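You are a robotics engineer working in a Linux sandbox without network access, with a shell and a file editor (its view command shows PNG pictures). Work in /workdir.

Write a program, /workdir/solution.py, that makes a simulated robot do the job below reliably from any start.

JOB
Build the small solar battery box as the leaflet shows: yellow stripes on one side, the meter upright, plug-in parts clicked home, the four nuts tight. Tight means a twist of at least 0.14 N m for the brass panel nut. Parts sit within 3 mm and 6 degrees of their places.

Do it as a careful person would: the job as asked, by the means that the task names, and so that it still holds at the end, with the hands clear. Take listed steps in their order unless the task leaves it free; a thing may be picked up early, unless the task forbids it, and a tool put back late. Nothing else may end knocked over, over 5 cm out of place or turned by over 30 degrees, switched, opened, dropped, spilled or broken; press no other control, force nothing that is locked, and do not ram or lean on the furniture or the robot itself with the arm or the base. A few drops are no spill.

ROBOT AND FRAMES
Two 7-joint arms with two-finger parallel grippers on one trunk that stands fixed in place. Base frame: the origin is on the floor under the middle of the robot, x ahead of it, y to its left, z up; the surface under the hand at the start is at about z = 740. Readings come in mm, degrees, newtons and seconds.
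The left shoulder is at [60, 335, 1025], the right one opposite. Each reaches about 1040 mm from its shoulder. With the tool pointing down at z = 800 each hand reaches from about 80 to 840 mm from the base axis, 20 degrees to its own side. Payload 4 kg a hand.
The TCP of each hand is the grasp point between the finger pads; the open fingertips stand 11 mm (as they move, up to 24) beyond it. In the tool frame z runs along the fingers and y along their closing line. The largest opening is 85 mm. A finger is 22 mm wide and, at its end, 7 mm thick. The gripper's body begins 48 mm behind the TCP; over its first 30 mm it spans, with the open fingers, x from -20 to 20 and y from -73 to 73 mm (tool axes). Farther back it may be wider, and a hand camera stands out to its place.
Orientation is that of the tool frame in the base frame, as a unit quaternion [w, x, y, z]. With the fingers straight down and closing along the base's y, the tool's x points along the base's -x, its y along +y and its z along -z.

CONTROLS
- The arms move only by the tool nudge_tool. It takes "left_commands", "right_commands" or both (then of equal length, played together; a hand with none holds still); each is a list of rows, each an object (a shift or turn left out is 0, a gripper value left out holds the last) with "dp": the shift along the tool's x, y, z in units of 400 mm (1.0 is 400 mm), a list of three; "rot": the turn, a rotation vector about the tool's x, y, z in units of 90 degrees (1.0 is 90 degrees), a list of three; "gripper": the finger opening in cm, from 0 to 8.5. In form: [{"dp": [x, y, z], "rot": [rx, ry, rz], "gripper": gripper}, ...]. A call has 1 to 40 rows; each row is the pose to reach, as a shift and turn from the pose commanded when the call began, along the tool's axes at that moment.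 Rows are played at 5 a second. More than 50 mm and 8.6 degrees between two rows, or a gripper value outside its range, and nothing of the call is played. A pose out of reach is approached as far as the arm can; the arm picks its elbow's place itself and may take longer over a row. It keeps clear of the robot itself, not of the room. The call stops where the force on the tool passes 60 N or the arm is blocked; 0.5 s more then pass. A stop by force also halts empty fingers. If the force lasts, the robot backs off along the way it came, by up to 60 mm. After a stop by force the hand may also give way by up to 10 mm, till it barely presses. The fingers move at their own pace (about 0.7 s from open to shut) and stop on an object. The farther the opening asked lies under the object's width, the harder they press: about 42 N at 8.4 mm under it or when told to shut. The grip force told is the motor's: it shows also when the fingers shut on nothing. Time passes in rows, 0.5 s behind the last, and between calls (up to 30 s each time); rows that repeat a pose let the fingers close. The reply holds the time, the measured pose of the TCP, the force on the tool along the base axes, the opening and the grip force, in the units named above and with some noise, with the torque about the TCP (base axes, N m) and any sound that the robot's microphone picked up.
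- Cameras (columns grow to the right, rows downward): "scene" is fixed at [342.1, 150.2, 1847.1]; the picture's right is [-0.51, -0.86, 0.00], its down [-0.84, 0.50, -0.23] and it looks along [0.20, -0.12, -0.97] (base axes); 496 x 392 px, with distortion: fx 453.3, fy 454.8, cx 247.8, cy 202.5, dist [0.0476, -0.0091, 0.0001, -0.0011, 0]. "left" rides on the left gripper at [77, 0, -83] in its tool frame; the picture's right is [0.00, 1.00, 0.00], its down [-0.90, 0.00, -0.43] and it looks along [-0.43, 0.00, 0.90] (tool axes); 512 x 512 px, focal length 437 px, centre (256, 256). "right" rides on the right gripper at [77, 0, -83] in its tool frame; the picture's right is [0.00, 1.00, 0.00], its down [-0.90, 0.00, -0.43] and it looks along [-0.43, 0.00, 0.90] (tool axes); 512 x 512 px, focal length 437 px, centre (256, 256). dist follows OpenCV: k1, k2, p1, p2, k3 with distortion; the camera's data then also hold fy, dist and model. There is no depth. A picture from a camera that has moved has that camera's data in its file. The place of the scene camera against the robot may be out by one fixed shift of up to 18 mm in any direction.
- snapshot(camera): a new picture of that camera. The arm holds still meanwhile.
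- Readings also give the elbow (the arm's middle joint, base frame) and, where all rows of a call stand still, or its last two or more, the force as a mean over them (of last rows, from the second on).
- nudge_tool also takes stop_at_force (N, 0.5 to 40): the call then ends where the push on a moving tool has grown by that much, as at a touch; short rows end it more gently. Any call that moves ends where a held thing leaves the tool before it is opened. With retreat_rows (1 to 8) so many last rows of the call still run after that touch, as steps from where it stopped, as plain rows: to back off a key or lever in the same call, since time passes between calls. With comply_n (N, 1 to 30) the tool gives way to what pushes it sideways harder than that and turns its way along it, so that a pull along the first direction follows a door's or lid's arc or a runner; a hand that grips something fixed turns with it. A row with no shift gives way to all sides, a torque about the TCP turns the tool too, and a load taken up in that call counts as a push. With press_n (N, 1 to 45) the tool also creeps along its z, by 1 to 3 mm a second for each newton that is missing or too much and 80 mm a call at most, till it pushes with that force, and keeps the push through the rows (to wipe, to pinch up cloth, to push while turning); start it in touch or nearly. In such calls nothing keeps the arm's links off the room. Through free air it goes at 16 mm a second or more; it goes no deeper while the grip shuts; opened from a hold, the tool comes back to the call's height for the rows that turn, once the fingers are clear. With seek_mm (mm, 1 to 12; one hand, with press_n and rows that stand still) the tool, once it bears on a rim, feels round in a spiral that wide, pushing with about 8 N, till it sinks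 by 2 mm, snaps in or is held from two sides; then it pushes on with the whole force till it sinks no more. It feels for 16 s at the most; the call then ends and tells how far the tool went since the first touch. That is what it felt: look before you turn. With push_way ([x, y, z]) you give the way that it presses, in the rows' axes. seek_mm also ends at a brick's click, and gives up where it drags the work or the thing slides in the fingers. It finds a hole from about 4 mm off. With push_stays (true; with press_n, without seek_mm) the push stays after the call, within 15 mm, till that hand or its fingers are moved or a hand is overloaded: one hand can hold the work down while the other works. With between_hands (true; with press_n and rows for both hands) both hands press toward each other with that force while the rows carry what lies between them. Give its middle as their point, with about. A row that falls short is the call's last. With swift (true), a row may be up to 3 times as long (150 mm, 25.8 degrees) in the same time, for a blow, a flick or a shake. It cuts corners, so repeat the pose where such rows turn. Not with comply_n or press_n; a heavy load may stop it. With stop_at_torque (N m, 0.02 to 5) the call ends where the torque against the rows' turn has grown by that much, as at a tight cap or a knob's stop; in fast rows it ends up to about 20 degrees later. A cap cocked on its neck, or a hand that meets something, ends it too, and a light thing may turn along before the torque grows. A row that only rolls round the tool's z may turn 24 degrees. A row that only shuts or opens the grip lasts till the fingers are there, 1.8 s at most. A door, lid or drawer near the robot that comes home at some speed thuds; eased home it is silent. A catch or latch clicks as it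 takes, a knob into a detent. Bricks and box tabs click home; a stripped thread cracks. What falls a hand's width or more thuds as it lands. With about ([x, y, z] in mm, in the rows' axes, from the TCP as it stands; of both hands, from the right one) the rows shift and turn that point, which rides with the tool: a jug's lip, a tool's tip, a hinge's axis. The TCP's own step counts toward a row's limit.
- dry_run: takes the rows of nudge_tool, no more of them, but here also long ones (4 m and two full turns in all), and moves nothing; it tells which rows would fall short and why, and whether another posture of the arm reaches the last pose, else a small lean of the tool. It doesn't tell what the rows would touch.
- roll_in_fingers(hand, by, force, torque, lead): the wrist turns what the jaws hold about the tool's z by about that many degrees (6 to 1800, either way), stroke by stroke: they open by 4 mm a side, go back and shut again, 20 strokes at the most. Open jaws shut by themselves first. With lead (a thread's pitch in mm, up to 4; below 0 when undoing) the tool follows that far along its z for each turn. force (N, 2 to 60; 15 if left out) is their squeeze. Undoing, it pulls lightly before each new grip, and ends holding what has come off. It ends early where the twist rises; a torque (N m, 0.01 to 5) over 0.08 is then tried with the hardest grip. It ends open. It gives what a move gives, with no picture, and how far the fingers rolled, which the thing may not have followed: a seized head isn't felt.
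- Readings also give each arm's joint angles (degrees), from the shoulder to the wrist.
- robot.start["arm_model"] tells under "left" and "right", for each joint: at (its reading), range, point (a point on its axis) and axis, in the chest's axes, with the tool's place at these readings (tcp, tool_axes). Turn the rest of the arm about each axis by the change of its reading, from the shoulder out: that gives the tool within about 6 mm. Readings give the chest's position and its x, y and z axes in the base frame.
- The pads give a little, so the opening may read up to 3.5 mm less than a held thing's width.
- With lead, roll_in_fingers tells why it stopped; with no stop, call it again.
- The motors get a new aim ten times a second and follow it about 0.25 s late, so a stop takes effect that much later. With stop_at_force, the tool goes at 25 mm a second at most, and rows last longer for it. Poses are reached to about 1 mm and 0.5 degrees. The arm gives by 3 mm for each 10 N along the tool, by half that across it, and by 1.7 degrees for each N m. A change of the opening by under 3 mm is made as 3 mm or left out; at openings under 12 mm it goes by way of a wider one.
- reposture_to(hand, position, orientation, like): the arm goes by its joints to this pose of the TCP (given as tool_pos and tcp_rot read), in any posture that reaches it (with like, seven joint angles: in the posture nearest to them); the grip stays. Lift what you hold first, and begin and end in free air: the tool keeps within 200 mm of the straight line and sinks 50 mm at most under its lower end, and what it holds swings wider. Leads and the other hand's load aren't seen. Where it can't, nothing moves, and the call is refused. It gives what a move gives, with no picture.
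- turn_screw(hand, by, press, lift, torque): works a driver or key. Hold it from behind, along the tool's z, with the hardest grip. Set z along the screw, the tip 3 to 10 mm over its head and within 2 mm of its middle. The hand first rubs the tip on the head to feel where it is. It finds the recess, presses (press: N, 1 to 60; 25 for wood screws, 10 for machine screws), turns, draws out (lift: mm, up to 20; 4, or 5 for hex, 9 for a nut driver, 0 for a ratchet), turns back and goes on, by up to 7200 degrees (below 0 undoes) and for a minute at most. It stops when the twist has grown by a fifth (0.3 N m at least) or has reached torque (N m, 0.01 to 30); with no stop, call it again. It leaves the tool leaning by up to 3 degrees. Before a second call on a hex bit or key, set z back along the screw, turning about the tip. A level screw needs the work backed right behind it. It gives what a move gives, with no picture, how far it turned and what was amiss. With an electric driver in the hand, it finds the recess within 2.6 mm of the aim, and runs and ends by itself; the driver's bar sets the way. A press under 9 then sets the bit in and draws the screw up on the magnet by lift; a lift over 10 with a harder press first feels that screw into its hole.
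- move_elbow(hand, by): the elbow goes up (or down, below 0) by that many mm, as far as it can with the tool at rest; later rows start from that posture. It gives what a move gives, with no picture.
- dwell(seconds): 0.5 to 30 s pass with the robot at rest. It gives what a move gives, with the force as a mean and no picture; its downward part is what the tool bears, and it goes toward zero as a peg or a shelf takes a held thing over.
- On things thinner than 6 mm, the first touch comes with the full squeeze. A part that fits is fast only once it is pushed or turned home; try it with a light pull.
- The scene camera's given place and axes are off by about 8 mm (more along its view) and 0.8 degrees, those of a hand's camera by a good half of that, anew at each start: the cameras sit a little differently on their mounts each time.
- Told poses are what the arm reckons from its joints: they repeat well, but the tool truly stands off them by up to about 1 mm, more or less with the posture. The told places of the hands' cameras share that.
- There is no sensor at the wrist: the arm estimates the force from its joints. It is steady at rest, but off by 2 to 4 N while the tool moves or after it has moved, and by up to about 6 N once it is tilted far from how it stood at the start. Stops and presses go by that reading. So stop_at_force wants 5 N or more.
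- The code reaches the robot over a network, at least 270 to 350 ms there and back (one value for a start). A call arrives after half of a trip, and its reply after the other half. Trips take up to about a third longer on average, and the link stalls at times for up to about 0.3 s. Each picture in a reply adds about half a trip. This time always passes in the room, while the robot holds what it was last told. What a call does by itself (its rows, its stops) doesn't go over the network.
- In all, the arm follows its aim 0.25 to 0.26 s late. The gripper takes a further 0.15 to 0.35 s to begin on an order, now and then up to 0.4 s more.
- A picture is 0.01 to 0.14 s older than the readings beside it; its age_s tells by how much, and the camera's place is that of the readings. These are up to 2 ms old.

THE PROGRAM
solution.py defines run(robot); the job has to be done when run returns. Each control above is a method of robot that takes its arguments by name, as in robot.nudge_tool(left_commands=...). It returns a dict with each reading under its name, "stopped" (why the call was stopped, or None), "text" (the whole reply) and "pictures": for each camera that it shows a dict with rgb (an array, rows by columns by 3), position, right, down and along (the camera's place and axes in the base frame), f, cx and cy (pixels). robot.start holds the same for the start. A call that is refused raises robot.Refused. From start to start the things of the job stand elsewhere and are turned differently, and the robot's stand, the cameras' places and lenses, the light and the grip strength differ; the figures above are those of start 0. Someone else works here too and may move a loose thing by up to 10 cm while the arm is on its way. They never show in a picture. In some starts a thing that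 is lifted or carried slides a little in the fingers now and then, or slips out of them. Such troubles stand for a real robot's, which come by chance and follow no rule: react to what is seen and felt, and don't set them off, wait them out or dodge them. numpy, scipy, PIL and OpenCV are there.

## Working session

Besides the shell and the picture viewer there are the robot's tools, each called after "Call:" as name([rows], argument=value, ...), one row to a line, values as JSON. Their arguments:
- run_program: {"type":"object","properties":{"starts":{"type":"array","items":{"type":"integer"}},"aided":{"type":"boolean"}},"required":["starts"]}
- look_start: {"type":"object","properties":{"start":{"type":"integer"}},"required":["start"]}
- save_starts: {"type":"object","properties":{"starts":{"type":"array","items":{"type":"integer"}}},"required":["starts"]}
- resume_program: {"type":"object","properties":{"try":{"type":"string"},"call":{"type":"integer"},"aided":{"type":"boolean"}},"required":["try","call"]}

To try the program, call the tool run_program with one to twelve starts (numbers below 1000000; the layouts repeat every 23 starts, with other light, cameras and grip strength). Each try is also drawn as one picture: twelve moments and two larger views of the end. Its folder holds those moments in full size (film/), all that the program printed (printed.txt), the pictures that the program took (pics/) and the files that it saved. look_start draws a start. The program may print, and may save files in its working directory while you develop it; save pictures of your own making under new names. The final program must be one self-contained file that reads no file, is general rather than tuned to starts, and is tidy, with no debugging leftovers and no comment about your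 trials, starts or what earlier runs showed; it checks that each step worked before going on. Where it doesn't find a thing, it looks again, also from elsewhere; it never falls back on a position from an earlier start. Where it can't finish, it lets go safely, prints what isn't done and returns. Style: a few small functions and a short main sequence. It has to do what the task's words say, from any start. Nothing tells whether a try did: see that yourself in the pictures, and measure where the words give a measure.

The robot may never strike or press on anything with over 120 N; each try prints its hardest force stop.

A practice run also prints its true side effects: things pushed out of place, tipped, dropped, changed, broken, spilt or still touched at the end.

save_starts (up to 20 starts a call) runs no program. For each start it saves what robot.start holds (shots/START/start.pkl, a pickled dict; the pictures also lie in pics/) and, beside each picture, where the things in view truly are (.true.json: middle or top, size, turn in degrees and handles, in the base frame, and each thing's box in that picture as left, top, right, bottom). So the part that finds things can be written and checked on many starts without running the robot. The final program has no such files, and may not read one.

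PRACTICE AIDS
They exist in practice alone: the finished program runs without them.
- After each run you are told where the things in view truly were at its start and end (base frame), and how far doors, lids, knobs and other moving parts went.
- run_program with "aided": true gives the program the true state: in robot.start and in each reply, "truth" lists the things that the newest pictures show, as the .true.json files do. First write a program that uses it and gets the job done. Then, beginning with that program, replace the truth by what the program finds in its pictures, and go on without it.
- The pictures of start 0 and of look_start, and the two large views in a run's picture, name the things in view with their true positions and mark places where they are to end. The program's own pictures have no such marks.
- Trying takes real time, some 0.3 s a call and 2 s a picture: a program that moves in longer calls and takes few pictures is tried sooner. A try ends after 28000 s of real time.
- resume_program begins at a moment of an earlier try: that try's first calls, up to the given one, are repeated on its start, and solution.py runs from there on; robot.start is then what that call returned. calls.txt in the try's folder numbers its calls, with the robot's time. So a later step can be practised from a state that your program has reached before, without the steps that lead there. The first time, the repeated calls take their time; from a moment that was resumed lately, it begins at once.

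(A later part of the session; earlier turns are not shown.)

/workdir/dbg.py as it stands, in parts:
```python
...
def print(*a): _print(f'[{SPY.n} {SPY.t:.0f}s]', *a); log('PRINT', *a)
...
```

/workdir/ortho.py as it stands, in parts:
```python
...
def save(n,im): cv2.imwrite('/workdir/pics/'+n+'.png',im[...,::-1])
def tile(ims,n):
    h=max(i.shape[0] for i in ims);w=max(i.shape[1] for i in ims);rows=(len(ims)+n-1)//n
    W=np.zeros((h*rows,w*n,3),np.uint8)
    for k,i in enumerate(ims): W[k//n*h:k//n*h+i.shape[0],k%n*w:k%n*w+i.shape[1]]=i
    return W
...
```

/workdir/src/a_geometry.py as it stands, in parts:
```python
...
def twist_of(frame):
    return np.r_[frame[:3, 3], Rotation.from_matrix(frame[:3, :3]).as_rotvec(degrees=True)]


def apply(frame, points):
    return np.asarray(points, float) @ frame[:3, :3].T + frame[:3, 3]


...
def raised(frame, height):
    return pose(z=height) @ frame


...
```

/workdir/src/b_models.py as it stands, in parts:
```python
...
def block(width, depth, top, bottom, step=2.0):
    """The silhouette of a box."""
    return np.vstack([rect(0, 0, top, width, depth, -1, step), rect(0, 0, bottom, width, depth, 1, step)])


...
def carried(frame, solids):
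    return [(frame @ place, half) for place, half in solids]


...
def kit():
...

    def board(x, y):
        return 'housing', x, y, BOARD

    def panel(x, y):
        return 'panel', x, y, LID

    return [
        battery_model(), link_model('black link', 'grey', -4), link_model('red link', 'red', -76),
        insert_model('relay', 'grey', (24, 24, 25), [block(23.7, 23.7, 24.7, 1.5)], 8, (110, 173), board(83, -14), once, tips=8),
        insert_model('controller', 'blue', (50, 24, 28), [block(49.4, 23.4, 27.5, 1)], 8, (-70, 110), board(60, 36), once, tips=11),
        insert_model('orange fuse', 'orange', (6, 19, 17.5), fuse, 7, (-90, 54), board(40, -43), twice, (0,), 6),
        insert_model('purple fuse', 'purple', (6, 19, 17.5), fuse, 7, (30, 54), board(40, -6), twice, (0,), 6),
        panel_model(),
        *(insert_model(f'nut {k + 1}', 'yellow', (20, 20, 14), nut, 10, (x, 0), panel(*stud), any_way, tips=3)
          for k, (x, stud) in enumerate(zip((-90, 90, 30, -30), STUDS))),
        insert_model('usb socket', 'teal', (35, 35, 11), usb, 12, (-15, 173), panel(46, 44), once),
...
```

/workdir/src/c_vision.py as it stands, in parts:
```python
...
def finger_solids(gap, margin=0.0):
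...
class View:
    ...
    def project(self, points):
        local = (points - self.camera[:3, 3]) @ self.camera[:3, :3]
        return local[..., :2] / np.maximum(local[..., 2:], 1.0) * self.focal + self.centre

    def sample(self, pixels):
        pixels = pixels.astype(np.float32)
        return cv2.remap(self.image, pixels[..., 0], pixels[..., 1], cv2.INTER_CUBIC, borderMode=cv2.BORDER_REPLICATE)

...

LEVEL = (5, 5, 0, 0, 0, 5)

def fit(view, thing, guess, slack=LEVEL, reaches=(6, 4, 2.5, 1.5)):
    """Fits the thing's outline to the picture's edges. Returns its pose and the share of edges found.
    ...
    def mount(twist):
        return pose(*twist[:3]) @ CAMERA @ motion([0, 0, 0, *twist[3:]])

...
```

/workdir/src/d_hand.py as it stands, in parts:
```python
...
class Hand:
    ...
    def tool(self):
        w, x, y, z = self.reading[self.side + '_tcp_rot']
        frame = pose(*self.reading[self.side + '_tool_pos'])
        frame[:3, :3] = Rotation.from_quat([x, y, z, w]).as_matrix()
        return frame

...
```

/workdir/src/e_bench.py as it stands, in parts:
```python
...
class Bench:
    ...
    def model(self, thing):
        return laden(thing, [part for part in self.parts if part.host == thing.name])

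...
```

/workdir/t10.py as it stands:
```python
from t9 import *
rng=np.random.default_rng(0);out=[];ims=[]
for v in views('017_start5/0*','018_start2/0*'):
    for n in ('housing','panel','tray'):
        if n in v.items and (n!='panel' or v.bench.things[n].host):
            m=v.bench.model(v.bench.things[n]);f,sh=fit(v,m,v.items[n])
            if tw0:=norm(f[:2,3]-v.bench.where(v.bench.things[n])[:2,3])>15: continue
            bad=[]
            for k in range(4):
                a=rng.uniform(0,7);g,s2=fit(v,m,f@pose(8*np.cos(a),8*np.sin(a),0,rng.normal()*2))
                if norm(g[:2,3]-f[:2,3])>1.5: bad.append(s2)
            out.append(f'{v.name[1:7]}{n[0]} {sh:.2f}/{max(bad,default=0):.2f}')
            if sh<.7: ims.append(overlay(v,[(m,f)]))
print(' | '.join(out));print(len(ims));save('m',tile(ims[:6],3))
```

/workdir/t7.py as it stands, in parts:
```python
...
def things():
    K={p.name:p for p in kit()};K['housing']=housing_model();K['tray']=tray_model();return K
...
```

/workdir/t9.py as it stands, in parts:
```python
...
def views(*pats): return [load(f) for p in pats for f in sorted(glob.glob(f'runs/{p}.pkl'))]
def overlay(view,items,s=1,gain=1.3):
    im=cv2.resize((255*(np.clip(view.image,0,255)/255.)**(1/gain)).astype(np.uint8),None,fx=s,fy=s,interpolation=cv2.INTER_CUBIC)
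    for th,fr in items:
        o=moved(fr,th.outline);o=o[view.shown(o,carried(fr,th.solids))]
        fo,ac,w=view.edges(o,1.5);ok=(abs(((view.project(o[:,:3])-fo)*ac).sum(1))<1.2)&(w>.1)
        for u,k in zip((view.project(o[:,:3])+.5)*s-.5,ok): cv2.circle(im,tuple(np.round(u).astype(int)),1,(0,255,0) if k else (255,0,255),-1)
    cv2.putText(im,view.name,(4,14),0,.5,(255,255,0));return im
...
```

```bash
cd /workdir && sed -i "s/            if tw0:=norm.*/            if v.bench.things['housing'].at is None or v.bench.things['tray'].at is None or norm(f[:2,3]-v.bench.where(v.bench.things[n])[:2,3])>15: continue/" t10.py && python3 t10.py
```

```text
17/007h 0.97/0.71 | 17/008h 0.92/0.59 | 17/011h 0.90/0.48 | 17/012h 0.92/0.50 | 17/015h 0.88/0.40 | 17/016h 0.83/0.69 | 17/017h 0.94/0.37 | 17/018h 0.93/0.49 | 17/019t 0.81/0.52 | 17/021t 0.80/0.34 | 17/023h 0.77/0.41 | 17/024h 0.24/0.66 | 17/025t 0.95/0.47 | 17/027h 0.91/0.54 | 17/028h 0.86/0.47 | 17/029t 0.95/0.45 | 17/031h 0.90/0.27 | 17/032h 0.87/0.27 | 17/033t 0.92/0.30 | 17/035h 0.86/0.30 | 17/036h 0.88/0.42 | 17/040h 0.58/0.30 | 17/040p 0.99/0.52 | 17/041t 0.97/0.35 | 17/043p 0.94/0.50 | 17/044p 0.76/0.54 | 17/045p 0.87/0.28 | 17/046t 0.89/0.30 | 17/048p 0.91/0.51 | 17/049p 0.80/0.31 | 17/050p 0.86/0.54 | 17/051t 0.97/0.36 | 17/053p 0.81/0.49 | 17/054p 0.79/0.44 | 17/055p 0.81/0.31 | 17/056t 0.80/0.55 | 17/057t 0.84/0.31 | 17/058t 0.87/0.53 | 17/059t 0.84/0.44 | 17/060t 0.87/0.47 | 17/061t 0.87/0.50 | 18/006h 0.99/0.56 | 18/007h 0.73/0.36 | 18/009h 0.84/0.48 | 18/012h 0.87/0.45 | 18/013h 0.79/0.34 | 18/016h 0.76/0.46 | 18/017h 0.79/0.22 | 18/019h 0.84/0.30 | 18/020h 0.86/0.44 | 18/021h 0.78/0.33 | 18/022t 0.89/0.49 | 18/024t 0.69/0.25 | 18/026h 0.71/0.50 | 18/027h 0.69/0.42 | 18/028t 0.68/0.44 | 18/030h 0.78/0.51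 | 18/031h 0.79/0.46 | 18/032t 0.69/0.37 | 18/034h 0.63/0.37 | 18/036h 0.85/0.61 | 18/037h 0.61/0.27 | 18/039h 0.67/0.31 | 18/042h 0.88/0.72 | 18/043t 0.64/0.40 | 18/045h 0.70/0.39 | 18/047h 0.85/0.55 | 18/048h 0.74/0.45 | 18/050h 0.71/0.36 | 18/053h 0.81/0.67 | 18/054h 0.66/0.60 | 18/055h 0.84/0.57 | 18/059p 0.97/0.40 | 18/060t 0.98/0.24 | 18/062p 0.93/0.41 | 18/063p 0.71/0.39 | 18/064p 0.77/0.33 | 18/065t 0.76/0.40 | 18/067p 0.87/0.49 | 18/068p 0.76/0.53 | 18/069p 0.73/0.33 | 18/070t 0.82/0.35 | 18/072p 0.76/0.35 | 18/073p 0.67/0.45 | 18/074p 0.69/0.44 | 18/075t 0.75/0.40 | 18/077p 0.79/0.42 | 18/078p 0.58/0.33
14
```

View /workdir/pics/m.png

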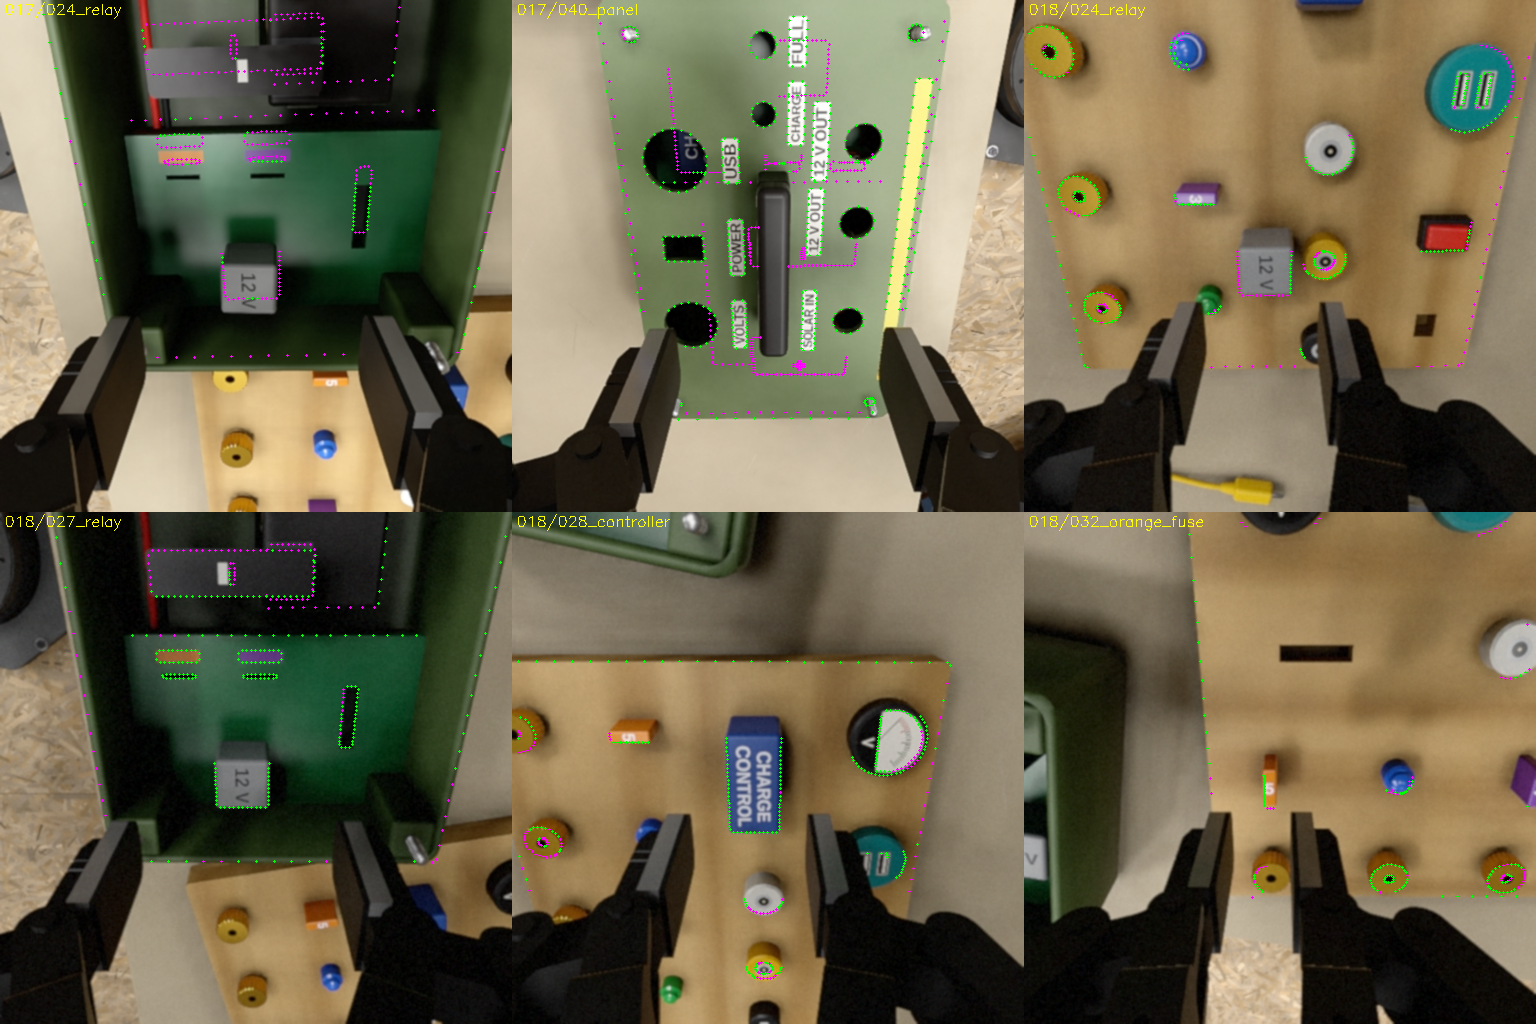

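```bash
cd /workdir && grep MOUNT runs/017_start5/log.txt runs/018_start2/log.txt runs/017_start2/log.txt; cat > t10.py <<'EOF'
from t9 import *
import collections
D=collections.defaultdict(list)
for v in views('017_start5/0*','018_start2/0*'):
    for n in ('housing','panel','tray'):
        if n in v.items and (n!='panel' or v.bench.things[n].host) and v.bench.things['tray'].at is not None and (n!='housing' or not v.bench.things['panel'].host):
            m=v.bench.model(v.bench.things[n]);f,sh=fit(v,m,v.items[n])
            if sh<.55 or v.tool[2,3]>990: continue
            g,s2=fit(v,m,f,(5,5,2,0,0,5));h,s3=fit(v,m,g,(5,5,3,2,2,5))
            p=apply(v.camera,[0,0,185]);R_=v.tool[:3,:3]
            d=lambda a:(apply(a@inv(f),p)-p)@R_
            D[v.name[:3],tuple(v.mount[:3,3].round(0)),n].append(np.r_[sh,s2,s3,d(g),d(h),twist_of(h@inv(f))[3:]@R_])
for k,x in sorted(D.items()): x=np.array(x);print(k[0],k[1][0],k[2][:4],len(x),x.mean(0),'sd',x.std(0)[[3,5,6,8,9,10]])
EOF
python3 t10.py
```

```text
runs/017_start5/log.txt:MOUNT [85.1, 45.2, 15.2] [-3.33  1.48  1.19] [ 0.61 -0.13  0.18] 0.98
runs/017_start5/log.txt:MOUNT [85.1, 45.2, 15.2] [ 4.41 -3.02 -2.4 ] [-0.02 -0.13  0.32] 0.97
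runs/018_start2/log.txt:MOUNT [85.2, 45.2, 15.2] [  2.93   5.97 -10.43] [ 0.11 -0.02 -0.02] 0.99
runs/018_start2/log.txt:MOUNT [85.2, 45.2, 15.2] [-0.74 -0.6   7.51] [-0.21 -0.28 -0.28] 0.9
runs/017_start2/log.txt:MOUNT [85.2, 45.2, 15.2] [  2.89   5.95 -10.44] [ 0.13 -0.01 -0.02] 0.98
runs/017_start2/log.txt:MOUNT [85.2, 45.2, 15.2] [-0.72 -0.64  7.53] [-0.22 -0.26 -0.29] 0.9
017 74.0 hous 1 [ 0.77  0.84  0.9   0.21 -0.3  -1.53  0.27 -0.68 -1.18 -0.51 -0.14  0.17] sd [0. 0. 0. 0. 0. 0.]
017 74.0 pane 3 [ 0.86  0.91  0.91  0.57  0.15 -1.3   0.67  0.23 -1.48 -0.04  0.17  0.14] sd [0.43 0.18 0.45 0.21 0.07 0.08]
017 74.0 tray 3 [ 0.83  0.95  0.94  0.85 -0.02 -1.4   0.9  -0.06 -1.46 -0.09  0.01 -0.23] sd [0.59 0.46 0.59 0.41 0.06 0.15]
017 81.0 hous 14 [ 0.9   0.9   0.9  -0.01 -0.03  0.06 -0.12 -0.18  0.26 -0.28  0.   -0.04] sd [0.15 0.31 0.31 0.57 0.26 0.3 ]
017 81.0 pane 7 [ 0.85  0.85  0.86  0.07  0.08 -0.21 -0.03 -0.04 -0.62  0.19  0.09 -0.06] sd [0.09 0.27 0.23 1.39 0.57 0.64]
017 81.0 tray 10 [ 0.9   0.93  0.93  0.34 -0.05 -0.63  0.58  0.14 -0.29  0.   -0.22 -0.01] sd [0.41 0.71 0.67 0.58 0.15 0.11]
018 76.0 hous 8 [ 0.82  0.83  0.85  0.11 -0.07 -0.3   0.01 -0.08 -0.49  0.04  0.35  0.04] sd [0.39 0.51 0.4  0.45 0.31 0.53]
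018 76.0 pane 4 [ 0.85  0.85  0.88  0.18 -0.02 -0.17  0.05 -0.18 -1.53  0.63  0.64 -0.1 ] sd [0.21 0.18 0.11 1.57 0.74 0.61]
018 76.0 tray 1 [ 0.98  0.95  0.95  0.11  0.01 -0.18  0.08  0.03 -0.06 -0.21  0.07 -0.05] sd [0. 0. 0. 0. 0. 0.]
018 80.0 hous 8 [ 0.71  0.78  0.81  0.38  0.11 -1.36  0.3  -0.3  -1.84 -0.53  0.41 -0.03] sd [0.24 0.91 0.18 0.54 0.22 0.18]
018 80.0 pane 8 [ 0.73  0.87  0.85  0.76  0.08 -1.58  0.93  0.14 -2.36 -0.2   0.21 -0.02] sd [0.51 0.38 0.69 1.14 0.31 0.86]
018 80.0 tray 8 [ 0.74  0.94  0.94  0.88  0.07 -1.71  0.94 -0.04 -1.82 -0.18  0.03 -0.06] sd [0.5  0.32 0.47 0.41 0.1  0.2 ]
```

```bash
cd /workdir && sed -i 's/LEVEL = (5, 5, 0, 0, 0, 5)/LEVEL = (5, 5, 0.4, 0, 0, 5)/' src/c_vision.py && cat > t11.py <<'EOF'
from t9 import *
ims=[];row=''
for v in views('017_start[25]/0*','018_start2/0*'):
    if not v.hold: continue
    p=v.bench.things[v.hold[0]];g=v.tool@v.hold[1];v.solids=carried(v.tool,finger_solids(v.gap,1.0))
    low=g[2,3]<775
    if low: f,s=fit(v,p,g,(3,3,0,0,0,3))
    else: s,f=max(((s,f) for z in (0,3,6,9) for f,s in [fit(v,p,raised(g,-z),(.15,.15,3,.3,.3,.3))]),key=lambda e:e[0])
    row+=f"{'' if not low else chr(10)}{v.name[1:12]} {np.round(twist_of(inv(g)@f),1).tolist()} {s:.2f}  "
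    if not low and v.name[:3]=='018' or not low and 'link' in v.name: ims.append(overlay(v,[(p,f)],2)[480:992,256:768])
print(row);save('m',tile([cv2.resize(i,(384,384)) for i in ims[:12]],4))
EOF
python3 t11.py
```

```text
17/005_batt [-0.4, -0.2, 0.0, -0.0, -0.0, -0.3] 0.80  
17/008_batt [-0.0, -0.2, 0.0, 0.0, 0.0, 0.1] 0.69  17/009_batt [0.1, -0.0, -0.0, 0.1, -0.1, 0.2] 0.96  
17/012_blac [-0.2, -0.1, -0.0, -0.0, -0.0, 0.4] 0.42  17/013_blac [-0.1, -0.0, 0.3, -0.0, -0.1, -0.1] 0.53  
17/006_batt [0.1, -0.3, 0.0, 0.0, 0.0, -0.3] 0.87  17/007_batt [0.0, -0.1, 0.2, 0.2, -0.1, -0.1] 0.88  
17/010_blac [0.1, -0.0, -0.0, 0.0, 0.0, 0.1] 0.93  17/011_blac [-0.0, -0.0, 0.0, 0.0, 0.0, -0.0] 0.66  
17/014_red_ [0.3, -0.4, 0.0, -0.0, -0.0, -0.4] 0.84  17/015_red_ [0.1, -0.0, -0.6, 0.0, 0.1, -0.0] 0.84  
17/020_rela [0.2, 0.1, 0.0, 0.0, 0.0, 0.2] 0.90  
17/022_rela [0.3, -0.0, 0.0, 0.0, -0.0, -0.5] 0.94  17/023_rela [0.0, -0.0, 0.3, 0.0, 0.0, -0.0] 1.00  
17/026_cont [-0.0, 0.1, 0.0, 0.0, 0.0, -0.2] 0.74  17/027_cont [-0.0, -0.1, -0.6, 0.1, -0.1, -0.1] 1.00  
17/030_oran [0.0, 0.0, 0.0, 0.0, -0.0, -0.0] 0.00  17/031_oran [0.0, 0.0, 0.0, -0.0, 0.0, 0.0] 0.00  
17/034_purp [0.0, 0.0, 0.0, 0.0, -0.0, 0.0] 0.00  17/035_purp [0.0, -0.0, -0.0, 0.0, -0.0, -0.0] 0.00  
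17/038_pane [-0.3, 0.0, -0.0, -0.0, -0.0, 0.1] 1.00  17/039_pane [-0.3, 0.0, 0.0, 0.0, 0.1, 0.1] 0.99  
17/042_nut_ [-0.2, 0.3, 0.0, -0.0, 0.0, -0.0] 0.77  17/043_nut_ [-0.0, 0.0, -0.1, -0.0, -0.0, 0.0] 1.00  
17/047_nut_ [-0.0, -0.5, -0.0, -0.0, 0.0, -0.0] 0.97  17/048_nut_ [0.0, 0.0, 0.9, -0.0, 0.0, 0.0] 0.97  
17/052_nut_ [-0.1, 0.2, 0.0, -0.0, -0.0, -0.0] 1.00  17/053_nut_ [-0.0, -0.0, -0.2, -0.0, -0.0, -0.0] 1.00  
18/005_batt [-0.1, -0.1, 0.0, -0.0, -0.0, 0.6] 0.76  18/006_batt [-0.0, -0.0, -7.1, 0.1, -0.2, -0.1] 0.77  
18/011_blac [-0.2, -0.8, 0.0, 0.0, -0.0, 0.3] 0.45  18/012_blac [-0.0, -0.0, -0.3, 0.0, -0.0, -0.0] 0.19  
18/015_red_ [0.1, 0.5, 0.0, 0.0, 0.0, 0.3] 0.64  18/016_red_ [-0.0, 0.0, 0.5, -0.0, -0.0, -0.0] 0.45  
18/023_rela [1.2, -0.5, 0.0, 0.0, -0.0, 0.4] 0.76  
18/025_rela [0.2, -0.0, 0.0, 0.0, -0.0, -0.2] 0.94  18/026_rela [0.0, -0.0, 0.3, 0.0, -0.0, -0.0] 1.00  
18/029_cont [1.4, -0.4, 0.0, -0.0, -0.0, 0.2] 1.00  18/030_cont [0.0, -0.0, 1.7, 0.1, 0.0, 0.1] 0.63  
18/033_oran [-0.0, 0.0, 0.0, -0.0, 0.0, -0.0] 0.00  18/034_oran [0.0, 0.0, 0.0, 0.0, 0.0, -0.0] 0.00  
18/044_purp [0.0, 0.0, -0.0, 0.0, 0.0, -0.0] 0.00  18/045_purp [0.0, -0.0, 0.0, -0.0, -0.0, -0.0] 0.00  
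18/057_pane [-0.6, -0.0, 0.0, -0.0, 0.0, 0.1] 0.97  18/058_pane [-0.3, 0.0, 0.3, 0.1, -0.1, 0.0] 0.91  
18/061_nut_ [-0.0, -0.3, 0.0, 0.0, -0.0, 0.0] 0.90  18/062_nut_ [0.0, -0.0, 0.5, 0.0, 0.0, 0.0] 1.00  
18/066_nut_ [-0.2, -0.6, 0.0, -0.0, -0.0, 0.0] 0.97  18/067_nut_ [-0.0, 0.0, 0.9, -0.1, -0.0, 0.0] 0.93  
18/071_nut_ [0.1, -0.1, 0.0, 0.0, 0.0, -0.0] 0.97  18/072_nut_ [0.0, 0.0, 0.1, -0.1, 0.0, -0.0] 0.97  
18/076_nut_ [0.1, -0.3, 0.0, 0.0, -0.0, 0.0] 0.87  18/077_nut_ [-0.0, 0.0, 0.2, -0.1, -0.0, 0.0] 1.00  
```

View /workdir/pics/m.png

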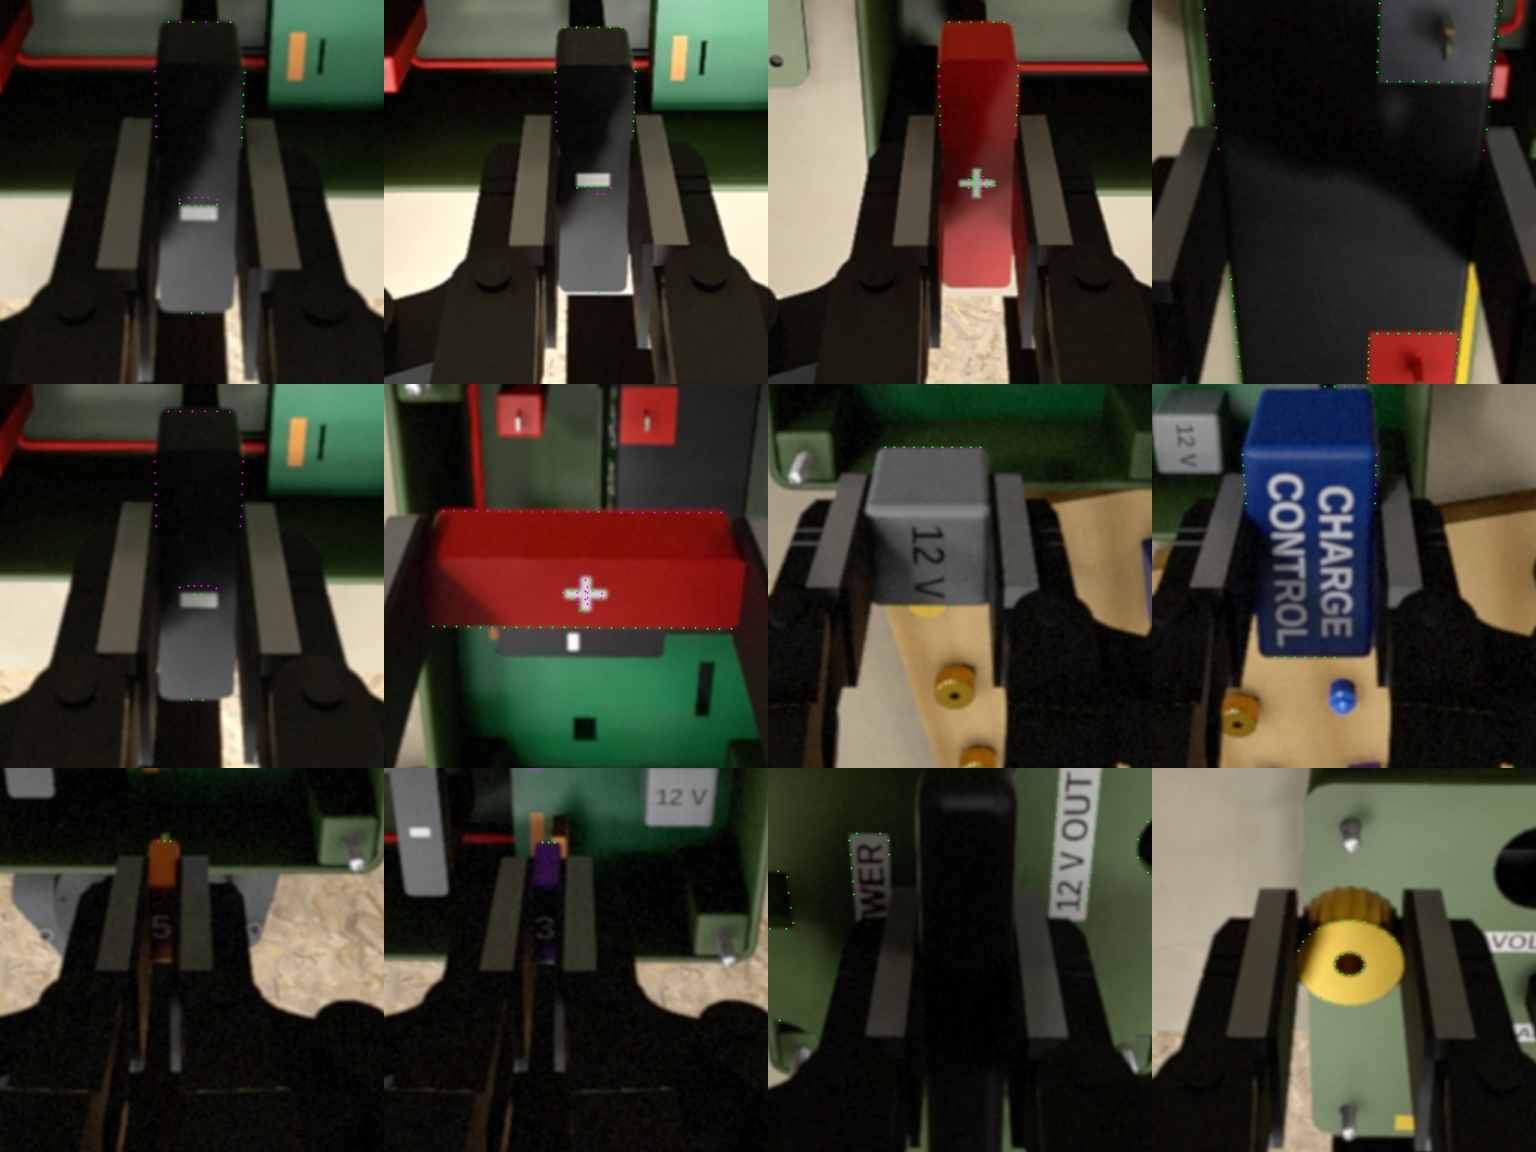

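```bash
cd /workdir && cat > t12.py <<'EOF'
from t9 import *
for v in views('017_start[25]/0*','018_start2/0*'):
    if 'black link' in v.items and not v.hold and not v.bench.things['black link'].host and v.tool[2,3]<900:
        p=v.bench.things['black link'];q=replace(p,outline=block(13.8,53.9,15,.3));f,s=fit(v,q,v.items['black link'])
        ys=np.arange(-8,8,.1);pr=v.sample(v.project(apply(f,np.c_[0*ys,ys,0*ys+15.2]))[None])[0].mean(1);on=ys[pr>(pr.max()+pr.min())/2]
        pr=v.sample(v.project(apply(f,np.c_[ys,0*ys+on.mean(),0*ys+15.2]))[None])[0].mean(1);ox=ys[pr>(pr.max()+pr.min())/2]
        print(v.name,round(s,2),on[[0,-1]],ox[[0,-1]])
EOF
python3 t12.py; grep -A3 -E "^VIEW 00[78]_battery|^VIEW 0(10)_battery" runs/017_start5/log.txt runs/017_start2/log.txt | grep "fit" | cut -c1-150; grep -h "fit battery" runs/018_start2/log.txt | tail -2
```

```text
017/011_black_link 0.98 [1.  4.5] [-3.7  3.2]
017/009_black_link 0.98 [-4.1 -1. ] [-3.   3.4]
018/010_black_link 1.0 [0.9 4.5] [-3.7  3.2]
runs/017_start5/log.txt-   fit housing [ 0.63 -0.47  0.    0.    0.   -0.08] share 0.97 at [627.04 192.22 740.   -78.31   0.  ]
runs/017_start5/log.txt-   fit housing [-1.09 -0.97  0.    0.    0.    0.38] share 0.86 at [625.87 193.09 740.   -77.94   0.  ]
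runs/017_start5/log.txt-   fit battery [ 0.41 -0.02 -0.8   0.    0.   -0.05] share 0.91 at [633.72 235.25 744.2  -77.99   0.  ]
runs/017_start2/log.txt-   fit battery [-0.03  0.27  0.    0.    0.   -0.02] share 0.82 at [491.19 382.63 740.   -75.3    0.  ]
runs/017_start2/log.txt-   fit housing [-0.28 -0.82  0.    0.    0.    0.01] share 0.80 at [662.69  86.23 740.   -78.36   0.  ]
runs/017_start2/log.txt-   fit battery [-0.36 -0.15 -1.04  0.    0.   -0.04] share 0.58 at [670.56 129.06 743.96 -78.4    0.  ]
   fit battery [ 0.16  0.18  0.    0.    0.   -0.02] share 0.88 at [473.39 389.28 740.   -78.53   0.  ]
   fit battery [-0.33 -0.35 -0.03  0.    0.   -0.55] share 0.60 at [664.63 124.94 744.97 -78.82   0.  ]
```

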